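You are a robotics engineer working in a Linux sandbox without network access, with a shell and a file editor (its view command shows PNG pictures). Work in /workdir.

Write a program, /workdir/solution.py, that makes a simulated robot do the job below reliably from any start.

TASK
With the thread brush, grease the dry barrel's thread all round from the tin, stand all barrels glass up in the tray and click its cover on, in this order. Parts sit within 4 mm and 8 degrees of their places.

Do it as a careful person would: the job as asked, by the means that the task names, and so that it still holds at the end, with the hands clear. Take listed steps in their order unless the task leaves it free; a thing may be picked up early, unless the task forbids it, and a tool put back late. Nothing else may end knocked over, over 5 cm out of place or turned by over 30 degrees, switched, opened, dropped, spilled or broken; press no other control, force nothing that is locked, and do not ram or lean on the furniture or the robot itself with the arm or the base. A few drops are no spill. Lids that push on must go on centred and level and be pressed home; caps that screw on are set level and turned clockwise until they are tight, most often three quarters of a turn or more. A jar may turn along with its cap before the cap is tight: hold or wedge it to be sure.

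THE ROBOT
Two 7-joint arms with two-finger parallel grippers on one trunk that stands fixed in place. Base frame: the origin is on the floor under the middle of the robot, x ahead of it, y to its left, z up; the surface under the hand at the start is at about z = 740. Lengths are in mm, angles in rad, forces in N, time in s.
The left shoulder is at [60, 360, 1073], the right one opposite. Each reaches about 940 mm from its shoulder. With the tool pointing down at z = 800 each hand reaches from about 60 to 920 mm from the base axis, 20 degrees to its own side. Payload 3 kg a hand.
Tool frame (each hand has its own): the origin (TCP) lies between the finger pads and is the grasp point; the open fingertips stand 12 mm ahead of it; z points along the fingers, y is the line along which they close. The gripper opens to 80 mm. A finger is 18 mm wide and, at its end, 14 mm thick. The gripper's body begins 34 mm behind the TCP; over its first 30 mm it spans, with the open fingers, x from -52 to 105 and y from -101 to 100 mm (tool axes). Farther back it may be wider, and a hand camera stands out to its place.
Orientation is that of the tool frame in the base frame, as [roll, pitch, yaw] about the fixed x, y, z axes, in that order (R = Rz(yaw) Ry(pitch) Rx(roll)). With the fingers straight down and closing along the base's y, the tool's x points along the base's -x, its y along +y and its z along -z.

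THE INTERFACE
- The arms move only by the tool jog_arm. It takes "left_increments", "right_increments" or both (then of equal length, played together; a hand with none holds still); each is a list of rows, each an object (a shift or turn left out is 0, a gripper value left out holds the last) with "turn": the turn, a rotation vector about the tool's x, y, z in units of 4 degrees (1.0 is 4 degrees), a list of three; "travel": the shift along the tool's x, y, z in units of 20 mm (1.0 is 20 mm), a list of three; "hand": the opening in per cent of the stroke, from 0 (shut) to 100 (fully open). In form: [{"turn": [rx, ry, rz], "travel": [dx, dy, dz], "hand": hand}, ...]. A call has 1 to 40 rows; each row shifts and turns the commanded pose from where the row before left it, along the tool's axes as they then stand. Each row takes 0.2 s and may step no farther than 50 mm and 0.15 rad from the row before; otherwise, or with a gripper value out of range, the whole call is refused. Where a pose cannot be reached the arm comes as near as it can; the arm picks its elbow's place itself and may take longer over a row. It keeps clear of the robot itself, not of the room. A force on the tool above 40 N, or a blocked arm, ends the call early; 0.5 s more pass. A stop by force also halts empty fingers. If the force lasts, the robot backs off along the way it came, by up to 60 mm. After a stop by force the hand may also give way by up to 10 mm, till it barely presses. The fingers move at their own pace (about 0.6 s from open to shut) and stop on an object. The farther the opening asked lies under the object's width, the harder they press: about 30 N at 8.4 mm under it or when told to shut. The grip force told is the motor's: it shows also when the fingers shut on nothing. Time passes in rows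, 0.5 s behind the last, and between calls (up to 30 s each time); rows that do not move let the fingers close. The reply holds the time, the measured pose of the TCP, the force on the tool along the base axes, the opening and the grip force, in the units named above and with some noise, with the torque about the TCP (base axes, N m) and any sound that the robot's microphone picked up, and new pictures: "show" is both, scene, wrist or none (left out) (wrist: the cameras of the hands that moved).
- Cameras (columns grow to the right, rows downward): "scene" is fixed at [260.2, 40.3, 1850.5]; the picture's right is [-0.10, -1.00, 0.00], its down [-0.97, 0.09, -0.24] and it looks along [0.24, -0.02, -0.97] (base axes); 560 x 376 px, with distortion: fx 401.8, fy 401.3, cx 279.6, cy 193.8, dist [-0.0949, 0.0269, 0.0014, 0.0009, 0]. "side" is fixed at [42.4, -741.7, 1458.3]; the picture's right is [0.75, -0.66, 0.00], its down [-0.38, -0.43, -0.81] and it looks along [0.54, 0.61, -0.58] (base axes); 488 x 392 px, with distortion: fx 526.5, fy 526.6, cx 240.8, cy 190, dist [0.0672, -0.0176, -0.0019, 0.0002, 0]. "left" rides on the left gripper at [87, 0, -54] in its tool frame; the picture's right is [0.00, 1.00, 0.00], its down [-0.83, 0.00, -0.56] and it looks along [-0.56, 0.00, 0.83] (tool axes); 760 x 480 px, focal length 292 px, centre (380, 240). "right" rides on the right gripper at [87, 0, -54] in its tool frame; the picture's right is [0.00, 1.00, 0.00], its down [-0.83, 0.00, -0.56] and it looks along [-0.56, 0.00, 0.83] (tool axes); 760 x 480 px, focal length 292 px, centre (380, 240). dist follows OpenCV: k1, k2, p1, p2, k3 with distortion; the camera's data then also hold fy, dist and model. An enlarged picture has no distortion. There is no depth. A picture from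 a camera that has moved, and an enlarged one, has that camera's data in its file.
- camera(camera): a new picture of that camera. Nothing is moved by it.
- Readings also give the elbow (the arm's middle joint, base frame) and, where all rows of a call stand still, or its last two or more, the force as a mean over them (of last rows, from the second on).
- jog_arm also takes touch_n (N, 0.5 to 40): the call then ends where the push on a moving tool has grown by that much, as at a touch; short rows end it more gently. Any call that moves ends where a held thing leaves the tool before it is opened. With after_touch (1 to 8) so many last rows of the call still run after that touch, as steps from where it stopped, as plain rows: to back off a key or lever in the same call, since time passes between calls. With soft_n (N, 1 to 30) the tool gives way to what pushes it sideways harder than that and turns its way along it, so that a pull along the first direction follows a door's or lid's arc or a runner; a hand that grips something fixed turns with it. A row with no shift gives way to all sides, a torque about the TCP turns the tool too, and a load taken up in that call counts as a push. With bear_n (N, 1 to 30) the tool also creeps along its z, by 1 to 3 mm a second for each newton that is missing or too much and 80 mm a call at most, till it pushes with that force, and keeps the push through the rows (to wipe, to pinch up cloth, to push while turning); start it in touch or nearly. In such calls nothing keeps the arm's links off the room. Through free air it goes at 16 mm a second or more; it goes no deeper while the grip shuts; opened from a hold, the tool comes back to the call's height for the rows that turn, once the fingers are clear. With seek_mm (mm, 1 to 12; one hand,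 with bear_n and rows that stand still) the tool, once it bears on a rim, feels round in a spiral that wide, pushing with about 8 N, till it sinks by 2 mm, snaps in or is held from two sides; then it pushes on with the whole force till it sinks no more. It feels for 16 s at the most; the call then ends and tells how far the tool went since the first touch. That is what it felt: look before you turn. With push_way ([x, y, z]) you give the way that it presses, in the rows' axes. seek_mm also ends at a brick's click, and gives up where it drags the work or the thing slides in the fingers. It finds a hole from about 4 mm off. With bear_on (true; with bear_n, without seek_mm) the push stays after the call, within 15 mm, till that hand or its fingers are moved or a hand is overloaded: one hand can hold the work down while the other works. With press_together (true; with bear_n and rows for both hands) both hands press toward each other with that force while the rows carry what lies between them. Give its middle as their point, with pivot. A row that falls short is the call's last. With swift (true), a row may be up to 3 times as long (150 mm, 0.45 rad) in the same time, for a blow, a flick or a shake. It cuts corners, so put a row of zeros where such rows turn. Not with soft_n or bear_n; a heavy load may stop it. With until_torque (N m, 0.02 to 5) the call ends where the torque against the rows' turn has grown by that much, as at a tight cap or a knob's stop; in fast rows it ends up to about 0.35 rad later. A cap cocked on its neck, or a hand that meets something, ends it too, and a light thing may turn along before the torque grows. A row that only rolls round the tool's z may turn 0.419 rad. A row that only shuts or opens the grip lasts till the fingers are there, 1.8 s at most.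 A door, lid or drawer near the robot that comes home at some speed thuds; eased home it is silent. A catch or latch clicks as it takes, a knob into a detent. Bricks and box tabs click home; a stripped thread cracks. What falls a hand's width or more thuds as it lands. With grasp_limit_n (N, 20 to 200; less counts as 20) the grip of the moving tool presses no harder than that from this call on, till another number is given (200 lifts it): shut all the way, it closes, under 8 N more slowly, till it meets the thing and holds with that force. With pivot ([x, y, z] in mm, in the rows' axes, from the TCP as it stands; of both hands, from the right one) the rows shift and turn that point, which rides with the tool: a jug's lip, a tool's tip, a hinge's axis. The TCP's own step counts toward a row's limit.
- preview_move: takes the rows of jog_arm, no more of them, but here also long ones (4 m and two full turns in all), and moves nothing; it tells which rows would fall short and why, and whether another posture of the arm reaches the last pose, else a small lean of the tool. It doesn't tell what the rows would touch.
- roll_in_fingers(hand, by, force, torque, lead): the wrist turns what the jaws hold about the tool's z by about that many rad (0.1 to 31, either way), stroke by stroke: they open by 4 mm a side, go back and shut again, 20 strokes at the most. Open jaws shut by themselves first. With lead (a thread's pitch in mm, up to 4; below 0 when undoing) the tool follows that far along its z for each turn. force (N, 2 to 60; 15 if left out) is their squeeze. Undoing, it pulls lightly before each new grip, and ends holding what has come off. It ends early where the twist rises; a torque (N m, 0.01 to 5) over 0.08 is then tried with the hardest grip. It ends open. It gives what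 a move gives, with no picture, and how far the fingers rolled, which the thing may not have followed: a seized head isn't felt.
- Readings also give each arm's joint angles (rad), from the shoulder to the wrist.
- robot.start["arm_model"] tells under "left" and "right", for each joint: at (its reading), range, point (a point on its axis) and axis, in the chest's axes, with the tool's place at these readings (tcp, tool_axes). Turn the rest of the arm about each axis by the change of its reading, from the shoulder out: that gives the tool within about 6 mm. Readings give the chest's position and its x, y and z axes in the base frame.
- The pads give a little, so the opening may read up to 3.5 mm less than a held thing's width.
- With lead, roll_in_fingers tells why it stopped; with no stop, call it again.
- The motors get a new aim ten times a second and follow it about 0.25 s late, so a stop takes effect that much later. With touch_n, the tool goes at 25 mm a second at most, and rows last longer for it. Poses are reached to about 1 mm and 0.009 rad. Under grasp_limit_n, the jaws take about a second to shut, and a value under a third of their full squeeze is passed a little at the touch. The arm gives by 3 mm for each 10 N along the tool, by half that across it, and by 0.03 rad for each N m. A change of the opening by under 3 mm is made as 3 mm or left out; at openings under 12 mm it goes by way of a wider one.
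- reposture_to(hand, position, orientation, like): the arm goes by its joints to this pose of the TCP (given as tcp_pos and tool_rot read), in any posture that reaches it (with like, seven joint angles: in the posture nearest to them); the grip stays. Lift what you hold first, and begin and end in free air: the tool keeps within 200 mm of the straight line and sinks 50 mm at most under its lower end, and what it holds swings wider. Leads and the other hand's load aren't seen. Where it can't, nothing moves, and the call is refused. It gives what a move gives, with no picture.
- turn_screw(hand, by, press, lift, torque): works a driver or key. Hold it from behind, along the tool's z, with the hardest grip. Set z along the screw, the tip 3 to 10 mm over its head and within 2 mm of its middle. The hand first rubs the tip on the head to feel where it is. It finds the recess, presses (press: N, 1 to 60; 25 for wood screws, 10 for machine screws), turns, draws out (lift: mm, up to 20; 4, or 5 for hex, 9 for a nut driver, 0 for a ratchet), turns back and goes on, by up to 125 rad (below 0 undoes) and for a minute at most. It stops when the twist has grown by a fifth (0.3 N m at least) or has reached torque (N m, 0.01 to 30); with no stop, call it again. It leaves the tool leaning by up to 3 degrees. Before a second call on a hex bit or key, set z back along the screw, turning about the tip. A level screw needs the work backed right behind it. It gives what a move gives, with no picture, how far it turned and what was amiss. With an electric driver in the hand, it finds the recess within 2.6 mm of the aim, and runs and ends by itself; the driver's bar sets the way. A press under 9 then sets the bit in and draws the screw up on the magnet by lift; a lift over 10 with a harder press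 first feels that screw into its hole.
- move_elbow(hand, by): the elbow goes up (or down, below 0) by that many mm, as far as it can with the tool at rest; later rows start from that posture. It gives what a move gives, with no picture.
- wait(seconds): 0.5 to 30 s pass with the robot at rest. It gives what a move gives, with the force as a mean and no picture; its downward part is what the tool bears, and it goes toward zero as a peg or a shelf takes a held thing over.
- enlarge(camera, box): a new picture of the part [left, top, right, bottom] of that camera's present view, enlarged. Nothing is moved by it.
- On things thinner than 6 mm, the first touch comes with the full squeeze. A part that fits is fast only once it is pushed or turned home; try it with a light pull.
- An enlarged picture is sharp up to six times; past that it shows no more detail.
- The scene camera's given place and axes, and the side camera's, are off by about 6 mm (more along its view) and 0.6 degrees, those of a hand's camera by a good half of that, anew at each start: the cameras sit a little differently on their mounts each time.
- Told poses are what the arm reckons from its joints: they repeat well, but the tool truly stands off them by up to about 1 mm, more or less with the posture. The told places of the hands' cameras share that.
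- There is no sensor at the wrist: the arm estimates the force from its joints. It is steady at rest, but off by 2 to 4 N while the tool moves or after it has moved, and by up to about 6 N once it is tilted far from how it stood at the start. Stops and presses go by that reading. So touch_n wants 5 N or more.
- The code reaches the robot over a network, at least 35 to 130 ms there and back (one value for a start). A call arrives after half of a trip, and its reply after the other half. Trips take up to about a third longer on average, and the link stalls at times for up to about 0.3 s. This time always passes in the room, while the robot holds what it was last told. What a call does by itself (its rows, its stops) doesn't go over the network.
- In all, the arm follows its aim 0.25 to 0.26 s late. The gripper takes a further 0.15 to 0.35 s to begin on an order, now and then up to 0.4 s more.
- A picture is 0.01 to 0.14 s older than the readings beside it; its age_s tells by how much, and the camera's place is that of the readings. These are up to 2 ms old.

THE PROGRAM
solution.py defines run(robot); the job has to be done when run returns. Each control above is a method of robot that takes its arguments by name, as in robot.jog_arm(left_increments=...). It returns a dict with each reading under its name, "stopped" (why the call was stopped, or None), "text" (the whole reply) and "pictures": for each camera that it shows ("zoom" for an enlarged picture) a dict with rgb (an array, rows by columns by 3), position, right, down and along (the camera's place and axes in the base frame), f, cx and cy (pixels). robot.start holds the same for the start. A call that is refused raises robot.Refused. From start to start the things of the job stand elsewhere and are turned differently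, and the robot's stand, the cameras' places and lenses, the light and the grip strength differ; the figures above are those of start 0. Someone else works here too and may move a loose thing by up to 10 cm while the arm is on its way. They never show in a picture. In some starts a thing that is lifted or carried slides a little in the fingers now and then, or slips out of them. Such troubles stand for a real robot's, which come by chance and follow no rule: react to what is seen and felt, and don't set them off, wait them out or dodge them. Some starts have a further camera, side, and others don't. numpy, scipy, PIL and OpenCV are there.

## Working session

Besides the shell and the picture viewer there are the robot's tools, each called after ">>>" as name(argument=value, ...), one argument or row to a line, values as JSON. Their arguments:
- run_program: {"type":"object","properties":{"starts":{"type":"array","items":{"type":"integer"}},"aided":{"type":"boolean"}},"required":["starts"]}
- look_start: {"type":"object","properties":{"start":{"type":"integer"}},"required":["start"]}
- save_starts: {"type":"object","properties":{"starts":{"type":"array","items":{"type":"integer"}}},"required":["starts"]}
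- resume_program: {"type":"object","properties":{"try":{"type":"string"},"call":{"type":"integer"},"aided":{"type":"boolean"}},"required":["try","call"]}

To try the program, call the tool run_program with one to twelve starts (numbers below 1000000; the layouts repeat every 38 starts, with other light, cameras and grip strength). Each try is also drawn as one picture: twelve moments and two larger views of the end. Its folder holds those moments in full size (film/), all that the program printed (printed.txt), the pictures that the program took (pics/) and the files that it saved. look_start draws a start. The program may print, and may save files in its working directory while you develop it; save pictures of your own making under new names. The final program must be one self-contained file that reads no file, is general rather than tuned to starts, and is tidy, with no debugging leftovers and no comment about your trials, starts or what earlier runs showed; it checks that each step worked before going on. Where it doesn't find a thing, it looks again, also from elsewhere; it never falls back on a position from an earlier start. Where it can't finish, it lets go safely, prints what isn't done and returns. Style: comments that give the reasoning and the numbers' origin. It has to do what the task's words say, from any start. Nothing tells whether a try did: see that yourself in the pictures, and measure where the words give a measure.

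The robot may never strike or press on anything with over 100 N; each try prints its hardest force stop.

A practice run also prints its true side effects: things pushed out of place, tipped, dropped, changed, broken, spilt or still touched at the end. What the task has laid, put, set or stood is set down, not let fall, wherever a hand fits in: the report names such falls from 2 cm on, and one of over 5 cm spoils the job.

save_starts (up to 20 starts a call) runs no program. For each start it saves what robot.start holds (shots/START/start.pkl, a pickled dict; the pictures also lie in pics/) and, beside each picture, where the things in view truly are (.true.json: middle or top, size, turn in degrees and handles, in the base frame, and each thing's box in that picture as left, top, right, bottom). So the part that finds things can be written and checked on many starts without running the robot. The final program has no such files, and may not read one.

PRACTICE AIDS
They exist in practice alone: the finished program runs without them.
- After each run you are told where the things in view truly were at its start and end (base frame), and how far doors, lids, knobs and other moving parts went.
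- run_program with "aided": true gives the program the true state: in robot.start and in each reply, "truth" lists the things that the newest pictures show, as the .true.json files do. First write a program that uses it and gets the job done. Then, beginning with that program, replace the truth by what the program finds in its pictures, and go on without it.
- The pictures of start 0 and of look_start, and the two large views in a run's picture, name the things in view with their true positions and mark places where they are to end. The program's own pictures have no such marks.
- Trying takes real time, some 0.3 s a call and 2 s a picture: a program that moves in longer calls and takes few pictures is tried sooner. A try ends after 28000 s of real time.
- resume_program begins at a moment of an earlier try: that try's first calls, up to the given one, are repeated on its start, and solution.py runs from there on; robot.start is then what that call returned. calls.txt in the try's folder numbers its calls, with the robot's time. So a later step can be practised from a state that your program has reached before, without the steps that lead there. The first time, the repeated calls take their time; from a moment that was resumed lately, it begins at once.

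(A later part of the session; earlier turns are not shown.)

View /workdir/view/a.png

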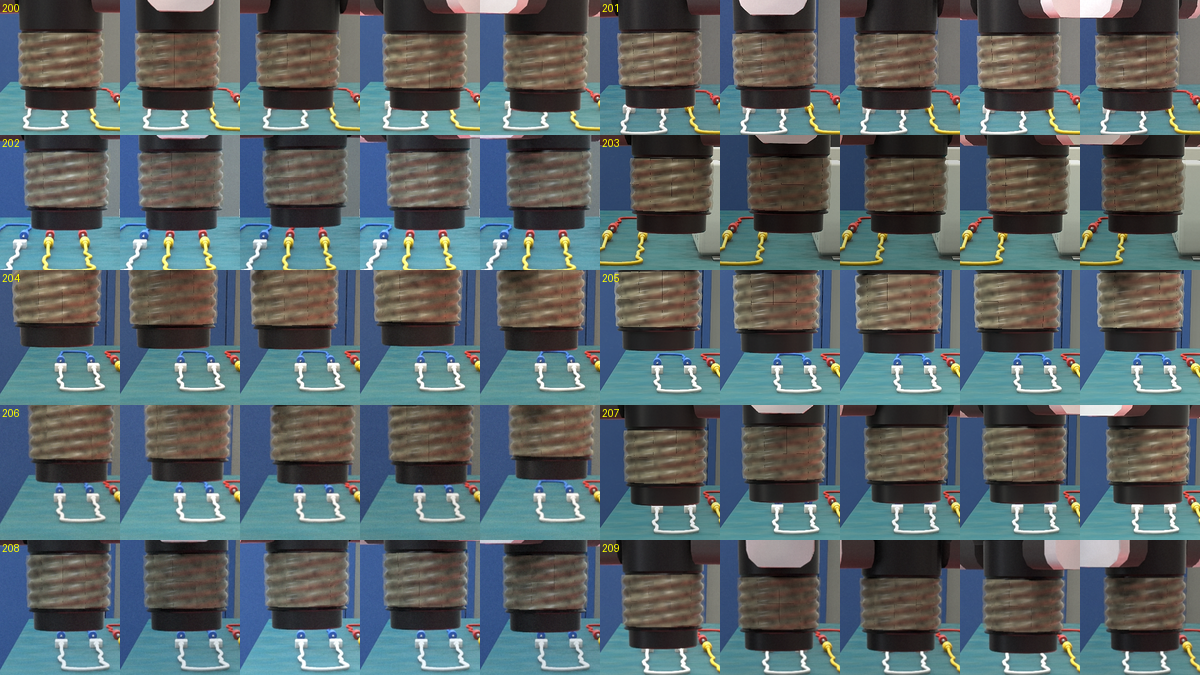

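```bash
cd /workdir && md5sum solution.py && wc -l solution.py && ls runs | tail -15 && ls src
```

```text
302472f8af0425ec4eb3bdbfc16f104c  solution.py
1705 solution.py
067_start1034
068_start1034
069_start1034
070_start113
071_start114
072_start200
072_start201
072_start202
072_start203
072_start204
072_start205
072_start206
072_start207
072_start208
072_start209
10_head.py
20_arm.py
30_shapes.py
40_view.py
50_find.py
60_scene.py
70_job.py
dev_b.py
dev_c1.py
dev_c2.py
dev_c3.py
dev_collect.py
dev_cov.py
dev_cov2.py
dev_drop.py
dev_drop2.py
dev_e.py
dev_g.py
dev_log.py
dev_s.py
dev_s2.py
dev_t.py
dev_tmp.py
dev_u.py
dev_w.py
```

```bash
cd /workdir && sed -n 1,420p solution.py
```

```text
"""Grease the dry barrel's thread, stand all eight barrels in the tray and click its cover on.

1. Both hand cameras survey the bench. Things are found by colour, then placed by fitting their
   outlines; the same pictures show how the cameras sit on their mounts.
2. The left hand holds the dry barrel by its collar and rolls it past the brush, which the right
   hand dips in the tin before each stroke. Close pictures then check the coat all round.
3. Each barrel is lowered into a pocket by touch. One that lies, or is awkward to reach, is first
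   stood on the mat.
4. The cover is laid on by touch and pressed till it clicks.

Every step checks its result. If it fails, the hands are emptied, the bench is surveyed anew and
the job goes on from what is seen there. Lengths are in mm, angles in rad and forces in N.
"""
from collections import namedtuple
from contextlib import suppress
from functools import lru_cache
from itertools import product

import cv2
import numpy as np
from scipy.ndimage import map_coordinates
from scipy.optimize import least_squares, minimize
from scipy.spatial.transform import Rotation

UP = np.array([0.0, 0.0, 1.0])


class Trouble(Exception):
    """A step did not work; whoever catches this looks again and retries."""


def unit(v):
    v = np.asarray(v, float)
    return v / (np.linalg.norm(v, axis=-1, keepdims=True) + 1e-12)


def heading(angle):
    return np.array([np.cos(angle), np.sin(angle), 0.0])


def wrap(angle, period=2 * np.pi):
    return (angle + period / 2) % period - period / 2


def apart(a, b):
    """Distance in the plane of the bench."""
    return np.linalg.norm(np.asarray(a)[..., :2] - np.asarray(b)[..., :2], axis=-1)


# --------------------------------------------------------------------------
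# The arms
# --------------------------------------------------------------------------
# A pose is (x, y, z, yaw, lean, side). With all angles 0 the fingers point down and the camera
# is on the robot's side. Yaw gives the heading, the way that the camera looks; lean tips the
# fingers toward the heading. Yaw is never wrapped, since the wrist cannot turn for ever.
FINGERS_DOWN = np.diag([-1.0, 1.0, -1.0])
# The hand camera in the tool frame, and its focal length and picture size, from the robot's description.
CAMERA_AT = np.array([87.0, 0.0, -54.0])
CAMERA_AXES = np.array([[0, 1, 0], [-0.8272, 0, -0.5619], [-0.5619, 0, 0.8272]]).T
CAMERA_F, CAMERA_SIZE = 292.0, np.array([760, 480])


def pose(place, yaw=0.0, lean=0.0):
    """One pose, or one for each of many yaws."""
    return np.stack(np.broadcast_arrays(*place[:3], yaw, lean, 0.0), -1).astype(float)


def axes(q):
    """The tool's axes (as columns) of one pose or of many."""
    return Rotation.from_euler('ZYX', q[..., 3:] * [1, -1, 1]).as_matrix() @ FINGERS_DOWN


def to_room(q, points):
    return points @ np.swapaxes(axes(q), -1, -2) + q[..., None, :3]


def to_tool(q, points):
    return (points - q[:3]) @ axes(q)


def moved(q, shift):
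    return q + np.concatenate([shift, np.zeros_like(shift)], -1)


def at_height(q, z):
    return moved(q, (z - q[..., 2:3]) * UP)


def pose_for(place, in_tool, yaw, lean):
    """The pose that brings a point riding with the tool to the given place."""
    q = pose(place, yaw, lean)
    return moved(q, -axes(q) @ in_tool)


def path_through(poses, step, turn):
    """Poses after the first along straight legs, no farther apart than step mm and turn rad."""
    path = []
    for a, b in zip(poses, poses[1:]):
        n = int(np.ceil(max(np.linalg.norm((b - a)[:3]) / step, np.abs((b - a)[3:]).sum() / turn, 1e-6)))
        path += [a + (b - a) * (i + 1) / n for i in range(n)]
    return path


class Arm:
    """One arm with its hand and camera. q is its pose; load is what it holds, or None."""

    def __init__(self, robot, name):
        self.robot, self.name, self.sign = robot, name, 1 if name == 'left' else -1
        self.shoulder = np.array([60.0, 360.0 * self.sign, 1073.0])
        self.park_pose = pose((380, 480 * self.sign, 1020))  # beside the mat, out of the other arm's way
        self.mount_error = np.zeros(6)  # of the camera: a shift in mm and a turn in degrees
        self.load = None
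        self.missed = []  # poses that it failed to get to
        self.reply = robot.start
        self.q = np.zeros(6)
        self.q = self.measured()

    def reading(self, what):
        return np.array(self.reply[f'{self.name}_{what}'], float)

    def measured(self, among=None):
        """The measured pose, its yaw counted like that of the nearest pose among those given."""
        turn = Rotation.from_euler('xyz', self.reading('tool_rot')).as_matrix() @ FINGERS_DOWN
        q = np.r_[self.reading('tcp_pos'), Rotation.from_matrix(turn).as_euler('ZYX') * [1, -1, 1]]
        near = min(among or [self.q], key=lambda p: np.linalg.norm(p[:3] - q[:3]) + 50 * abs(wrap(p[3] - q[3])))
        q[3] = near[3] + wrap(q[3] - near[3])
        return q

    def width(self):
        return float(self.reading('gripper_width'))

    def clicked(self):
        return any('heard' in line and ('snap' in line or 'click' in line) for line in self.reply['text'].splitlines())

    def bearing(self, place):
        d = np.asarray(place)[..., :2] - self.shoulder[:2]
        return np.arctan2(d[..., 1], d[..., 0])

    def yaws(self, place):
        """Headings that the wrist can take over this place; its range is lopsided."""
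        return self.bearing(place) - self.sign * np.arange(-1.8, 3.45, 0.13)

    def ease(self, qs):
        """How far inside the arm's range each pose lies: below 0 is out of it, 1 is comfortable.

        Link lengths and joint ranges are those of robot.start['arm_model']. The elbow is taken as straight
        above the line from shoulder to wrist; the arm picks its own, so preview_move has the last word."""
        qs = np.atleast_2d(qs)
        tool = axes(qs)
        z = tool[..., 2]
        flange = qs[:, :3] - 207 * z
        forearm = unit(flange - self.shoulder)
        for _ in range(4):
            out = unit(forearm - z * np.sum(forearm * z, 1, keepdims=True))
            line = flange - 88 * out - self.shoulder
            span = np.linalg.norm(line, axis=1)
            cosine = (span ** 2 + 392.8 ** 2 - 326.6 ** 2) / (2 * span * 392.8)
            dip = (np.arccos(np.clip(cosine, -1, 1)) + 0.212)[:, None]
            line = unit(line)
            forearm = line * np.cos(dip) - unit(UP - line * line[:, 2:]) * np.sin(dip)
        bend = np.arctan2(np.sum(forearm * out, 1), np.sum(forearm * z, 1))
        roll = np.arctan2(np.sum(out * tool[..., 1], 1), -np.sum(out * tool[..., 0], 1))
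        nominal = self.bearing(qs) - qs[:, 3]
        roll = self.sign * (nominal + wrap(roll - nominal))
        # The limits: full stretch (719 mm) less a margin, a wrist so straight that it would flip over,
        # both ends of the last joint, and a folded elbow.
        return np.min([(711 - span) / 25, (bend - 0.25) / 0.25, (3.5 - roll) / 0.4, (roll + 1.93) / 0.4,
                       (span - 250) / 50, np.ones(len(qs))], axis=0)

    def rows(self, path):
        """The path in jog_arm's units of 20 mm and 4 degrees."""
        rows = []
        for a, b in zip([self.q] + path, path):
            turn = Rotation.from_matrix(axes(a).T @ axes(b)).as_rotvec()
            rows.append({'travel': (to_tool(a, b[:3]) / 20).tolist(), 'turn': (np.degrees(turn) / 4).tolist()})
        return rows

    def can_follow(self, *poses):
        rows = self.rows(path_through([self.q, *poses], 250, 0.7))
        try:
            return 'every row is in reach' in self.robot.preview_move(**{self.name + '_increments': rows})['text']
        except self.robot.Refused:
            return False

    def go(self, *poses, opening=None, step=40, turn=0.14, rest=1, **options):
        """Move through the poses, then stand still for some rows; returns whether the tool got there.

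        Rows count from the commanded pose, which is not told: self.q is its estimate. The measured
        pose strays from it by 0.5 mm and 0.005 rad, so it only partly corrects the estimate."""
        path = path_through([self.q, *poses], step, turn)
        path += [path[-1] if path else self.q] * rest
        while path:
            part, path = path[:40], path[40:]
            rows = self.rows(part)
            if opening is not None:
                rows[0]['hand'] = opening / 0.8  # from mm to per cent of 80 mm
            self.reply = self.robot.jog_arm(**{self.name + '_increments': rows}, **options)
            if self.reply['stopped'] or 'out of reach' in self.reply['text']:
                self.q = self.measured([self.q] + part)
                if not self.reply['stopped']:
                    self.missed += poses[-1:]
                return False
            self.q = part[-1] + (self.measured(part[-1:]) - part[-1]) * np.repeat([0.7, 0.4], 3)
        return True

    def move(self, *poses, **options):
        if not self.go(*poses, **options):
            raise Trouble(f"the {self.name} arm did not get there ({self.reply['stopped'] or 'out of reach'})")

    def raise_elbow(self):
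        """The elbow swivels of itself over many moves, and may end up in the other arm's way."""
        with suppress(self.robot.Refused):
            for _ in range(3):
                height = self.reading('elbow')[2]
                if height < self.shoulder[2] + 292:  # the upper arm is 327 mm long
                    self.reply = self.robot.move_elbow(hand=self.name, by=150)
                if self.reading('elbow')[2] < height + 3:
                    break

    def seek(self, force, radius):
        """Press straight down and feel round in a spiral till the load sinks into its place."""
        self.go(rest=5, bear_n=force, seek_mm=radius, push_way=(-UP @ axes(self.q)).tolist())
        self.q = self.measured()

    def look(self):
        return View(self.robot.camera(camera=self.name)['pictures'][self.name], self)

    def look_closely(self, place, size):
        """An enlarged picture of so many mm round a place."""
        d = (to_tool(self.q, place) - CAMERA_AT) @ CAMERA_AXES
        corners = CAMERA_SIZE / 2 + CAMERA_F * (d[:2] + [[-size / 2], [size / 2]]) / d[2]
        box = corners.clip(0, CAMERA_SIZE).round().astype(int).ravel().tolist()
        return View(self.robot.enlarge(camera=self.name, box=box)['pictures']['zoom'], self)


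# --------------------------------------------------------------------------
# Shapes (mm), as measured in close pictures of the parts and of the hand
# --------------------------------------------------------------------------
BENCH = 740.0  # from the robot's description
MAT = BENCH + 12  # the top of the work mat


def ring(radius, z, n=24):
    a = np.arange(n) * 2 * np.pi / n
    return np.stack([radius * np.cos(a), radius * np.sin(a), np.full(n, float(z))], 1)


def rounded(length, width, radius, z):
    """Outline of a rectangle with round corners."""
    a = (np.linspace(0, np.pi / 2, 5) + np.arange(4)[:, None] * np.pi / 2).ravel()
    x = np.repeat([1, -1, -1, 1], 5) * (length / 2 - radius) + radius * np.cos(a)
    y = np.repeat([1, 1, -1, -1], 5) * (width / 2 - radius) + radius * np.sin(a)
    return np.stack([x, y, np.full(20, float(z))], 1)


def lattice(xs, ys, zs):
    return np.stack(np.meshgrid(xs, ys, zs, indexing='ij'), -1).reshape(-1, 3).astype(float)


def placed(points, place, yaw=0.0):
    """Points given in a thing's own frame, for one place and yaw or for many."""
    c, s = np.cos(yaw)[..., None], np.sin(yaw)[..., None]
    x, y, z = points.T
    return np.stack([c * x - s * y, s * x + c * y, z + 0 * c], -1) + np.asarray(place)[..., None, :3]


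# A barrel: foot 0-5, thread 5-20, plain collar 20-36, glass on top; given about its middle.
BARREL_RADIUS, BARREL_HEIGHT = 12.0, 36.0
BARREL = np.vstack([ring(10, -18), ring(12, -13), ring(12, 18)])
# Flat things are given about the middle of their underside. The cover's outline leaves out its clear
# ridge, 22 mm wide and 16 mm high, by which it is held.
TRAY = np.vstack([rounded(187.6, 98.4, 9.5, 0), rounded(187.6, 98.4, 9.5, 2), rounded(185.6, 95.7, 8.5, 21)])
TRAY_HEIGHT, POCKET_FLOOR = 22.0, 4.0
POCKETS = lattice([-67.5, -22.5, 22.5, 67.5], [-22.5, 22.5], [POCKET_FLOOR])
COVER = np.vstack([rounded(195.5, 105.2, 8.5, 0), rounded(191.3, 101.5, 8.5, 9.3), rounded(173.5, 83.3, 8, 29.4)])
COVER_HOME = 15.5  # of its rim over the tray's underside once it has clicked on
TIN = ring(30, 20, 32)
GREASE_LEVEL = 17.5
BRUSH_HALF = 105.0
BRUSH = np.vstack([ring(4.5, -BRUSH_HALF, 8), ring(4.5, BRUSH_HALF, 8)])
TUFT, RED, WHITE = ('yellow', 0, 19), ('red', 61, 118), ('pale', 118, 200)  # from and to how far behind the tip
# The base and the two posts of the brush's rest, each with its place along the brush.
REST = [(lattice([-half, half], [-15, 15], [top]), along)
        for half, top, along in ((67, 4, -3), (6, 27, -60), (6, 27, 53))]


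def hand_pieces(opening):
    """The hand as convex pieces in the tool frame: four for the fingers, then body, plug, camera and wrist."""
    pieces = []
    for side in (-1, 1):
        inner = side * opening / 2
        pieces.append(lattice([-9, 9], [inner, inner + side * 14], [-6, 12]))
        pieces.append(np.vstack([lattice([-9, 9], [inner, inner + side * 15], [-6]),
                                 lattice([-11, 11], [inner, inner + side * 26], [-20, -36])]))
    return pieces + [lattice([-21, 21], [-101, 101], [-34, -100]), lattice([-52, -21], [-18, 18], [-46, -82]),
                     np.array([[x, y, z] for x, z in ((92, -49), (105, -68), (85, -83), (71, -63), (21, -70))
                               for y in (-14.0, 14.0)]),
                     np.vstack([ring(46, -105, 8), ring(60, -260, 8)])]


@lru_cache(None)
def hand_points(opening):
    """Points all over the hand, closest together on its small pieces."""
    share = np.linspace(0, 1, 25)[:, None, None, None]
    points = []
    for piece in hand_pieces(opening):
        between = (piece * share + piece[:, None] * (1 - share)).reshape(-1, 3)
        spacing = np.ptp(piece, axis=0).min() / 2.5
        points += [piece, between[np.unique(np.round(between / spacing), axis=0, return_index=True)[1]]]
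    return np.vstack(points)


def tip_depth(lean):
    """How far the lowest corner of the fingertips lies under the TCP."""
    return 12 * np.cos(lean) + 9 * abs(np.sin(lean))


# --------------------------------------------------------------------------
# Pictures
# --------------------------------------------------------------------------
def ramp(x, zero, one):
    """A soft threshold: 0 up to the first value, 1 from the second on."""
    return np.clip((x - zero) / (one - zero), 0, 1)


class View:
    """One picture of a hand camera, turned into maps of how much each pixel is of one kind.

    The fingers, and what they hold unless it is the clear cover, are marked as hidden."""

    def __init__(self, picture, arm):
        self.arm, self.f = arm, picture['f']
        self.centre = np.array([picture['cx'], picture['cy']]) - 0.5
        self.told_place = np.array(picture['position'], float)
        self.told_axes = np.array([picture['right'], picture['down'], picture['along']], float).T
        self.shape = picture['rgb'].shape[:2]
        self.hidden = np.zeros(self.shape, np.uint8)
        self.q = arm.measured()
        for piece in hand_pieces(arm.width())[:4]:
            self.paint(self.hidden, to_room(self.q, piece), self.f / 30)
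        if arm.load and arm.load.thing.kind != 'film':
            self.paint(self.hidden, to_room(self.q, arm.load.points), self.f / 30)
        self.maps = self.colour_maps(picture['rgb'])

    @staticmethod
    def colour_maps(rgb):
        """The mat is pink and the bench teal: both have red and green far apart and blue level with green,
        while the parts are close to grey. Mat and bench also give the picture's cast and exposure.

        The picture is scaled so that the mat reads about (240, 135, 139) and the bench (60, 107, 110).
        Each threshold lies between the colours that the things it tells apart have on that scale."""
        r, g, b = cv2.GaussianBlur(rgb.astype(np.float32), (0, 0), 0.7).transpose(2, 0, 1) + 1
        level = (b > 0.85 * g) & (b < 1.2 * g)
        pink = level & (r > np.minimum(1.35 * g, 250)) & (r < 2.3 * g) & (r > np.maximum(g + 20, 110))
        teal = level & (g > 1.4 * r) & (g > 40)

        def usual(values, otherwise):
            return float(np.median(values)) if len(values) > 2000 else otherwise
        green = usual(g[pink], 1.26 * usual(g[teal], 107))
        # In a bright picture the mat's red is clipped, and is made up from its green. White stays white.
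        white = ramp(g, min(1.25 * green, 236), min(1.4 * green, 250))
        r += level * ramp(r, 245, 253) * (1 - white) * np.maximum(1.7 * g - r, 0)
        gain = np.maximum(135 / green, 0.9 * ramp(g, 0, 240) ** 4)
        r, g, b = gain * r, gain * g, gain * b * 1.03 / usual((b / g)[pink | teal], 1.03)
        hue = r / g / usual((r / g)[teal], 0.56)
        top = np.maximum(r, np.maximum(g, b))
        mat = np.minimum(ramp((r - g) / usual((r - g)[pink], 105), 0.25, 0.8),
                         ramp(r / usual(r[pink], 240), 0.35, 0.8))
        bench = ramp((g - r) / usual((g - r)[teal], 46), 0.2, 0.8)
        thing = 1 - np.maximum(mat, bench)
        return {
            'mat': mat * ramp(b / g, 0.75, 0.9),
            'thing': thing,  # neither mat nor bench
            'dim': thing * ramp(top, 185, 125),  # all of a barrel, but not the fingers or the leaflet
            'dark': thing * ramp(top, 135, 75),  # black plastic
            'glass': thing * ramp(top, 45, 80) * np.maximum(ramp(b / g, 1.02, 1.13), ramp(b, 190, 240)),
            'yellow': ramp(b / g, 0.99, 0.86) * ramp(g, 30, 55),  # a greased thread, the tuft
            'blue': b / g,  # tells how much grease there is
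            'pale': ramp(np.minimum(r, g), 140, 185) * ramp(r / g, 1.35, 1.15),  # the tin, the brush's butt
            'film': ramp(hue, 1.12, 1.43) * ramp(hue, 2.35, 2.05) * ramp(g, 65, 95),  # the cover on the bench
            'red': ramp(r / g, 2.1, 2.8) * ramp(r, 110, 160) * ramp(b / g, 1.5, 1.25),  # the brush's band
        }

    def pixels(self, points):
        error = self.arm.mount_error
        d = ((points - self.told_place) @ self.told_axes - error[:3]) @ cv2.Rodrigues(np.radians(error[3:]))[0]
        return self.centre + self.f * d[..., :2] / np.maximum(d[..., 2:], 1.0)

    def paint(self, mask, points, grow=0.0):
        """Mark the outline of a convex thing, grown by so many pixels."""
        u = self.pixels(points)[:, None] + ring(grow, 0, 8)[:, :2]
        cv2.fillConvexPoly(mask, cv2.convexHull(np.round(u.reshape(-1, 2).clip(-9e3, 9e3)).astype(np.int32)), 1)

    def read(self, kind, u, ignore=None):
        """A map's values at pixels; NaN off the picture and behind the hand."""
        image = np.where(self.hidden if ignore is None else self.hidden | ignore, np.nan, self.maps[kind])
        return map_coordinates(image, [u[..., 1], u[..., 0]], order=1, cval=np.nan)

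    def sample(self, kind, points, ignore=None):
        return self.read(kind, self.pixels(points), ignore)


def mean(values, axis=0, otherwise=np.nan):
    """Mean of what was seen."""
    values = np.asarray(values)
    seen = np.sum(~np.isnan(values), axis)
    return np.where(seen > 0, np.nansum(values, axis) / np.maximum(seen, 1), otherwise)


# The part of the bench that the hands can work on, in cells of 2 mm.
CELL = 2.0
GRID = lattice(np.arange(280, 1060, CELL), np.arange(-760, 560, CELL), [0]).reshape(390, 660, 3)


def from_above(views, kind, z):
    """For each view, a map of the bench that is true for what lies at height z."""
    return np.array([view.sample(kind, GRID + z * UP) for view in views])


# --------------------------------------------------------------------------
```

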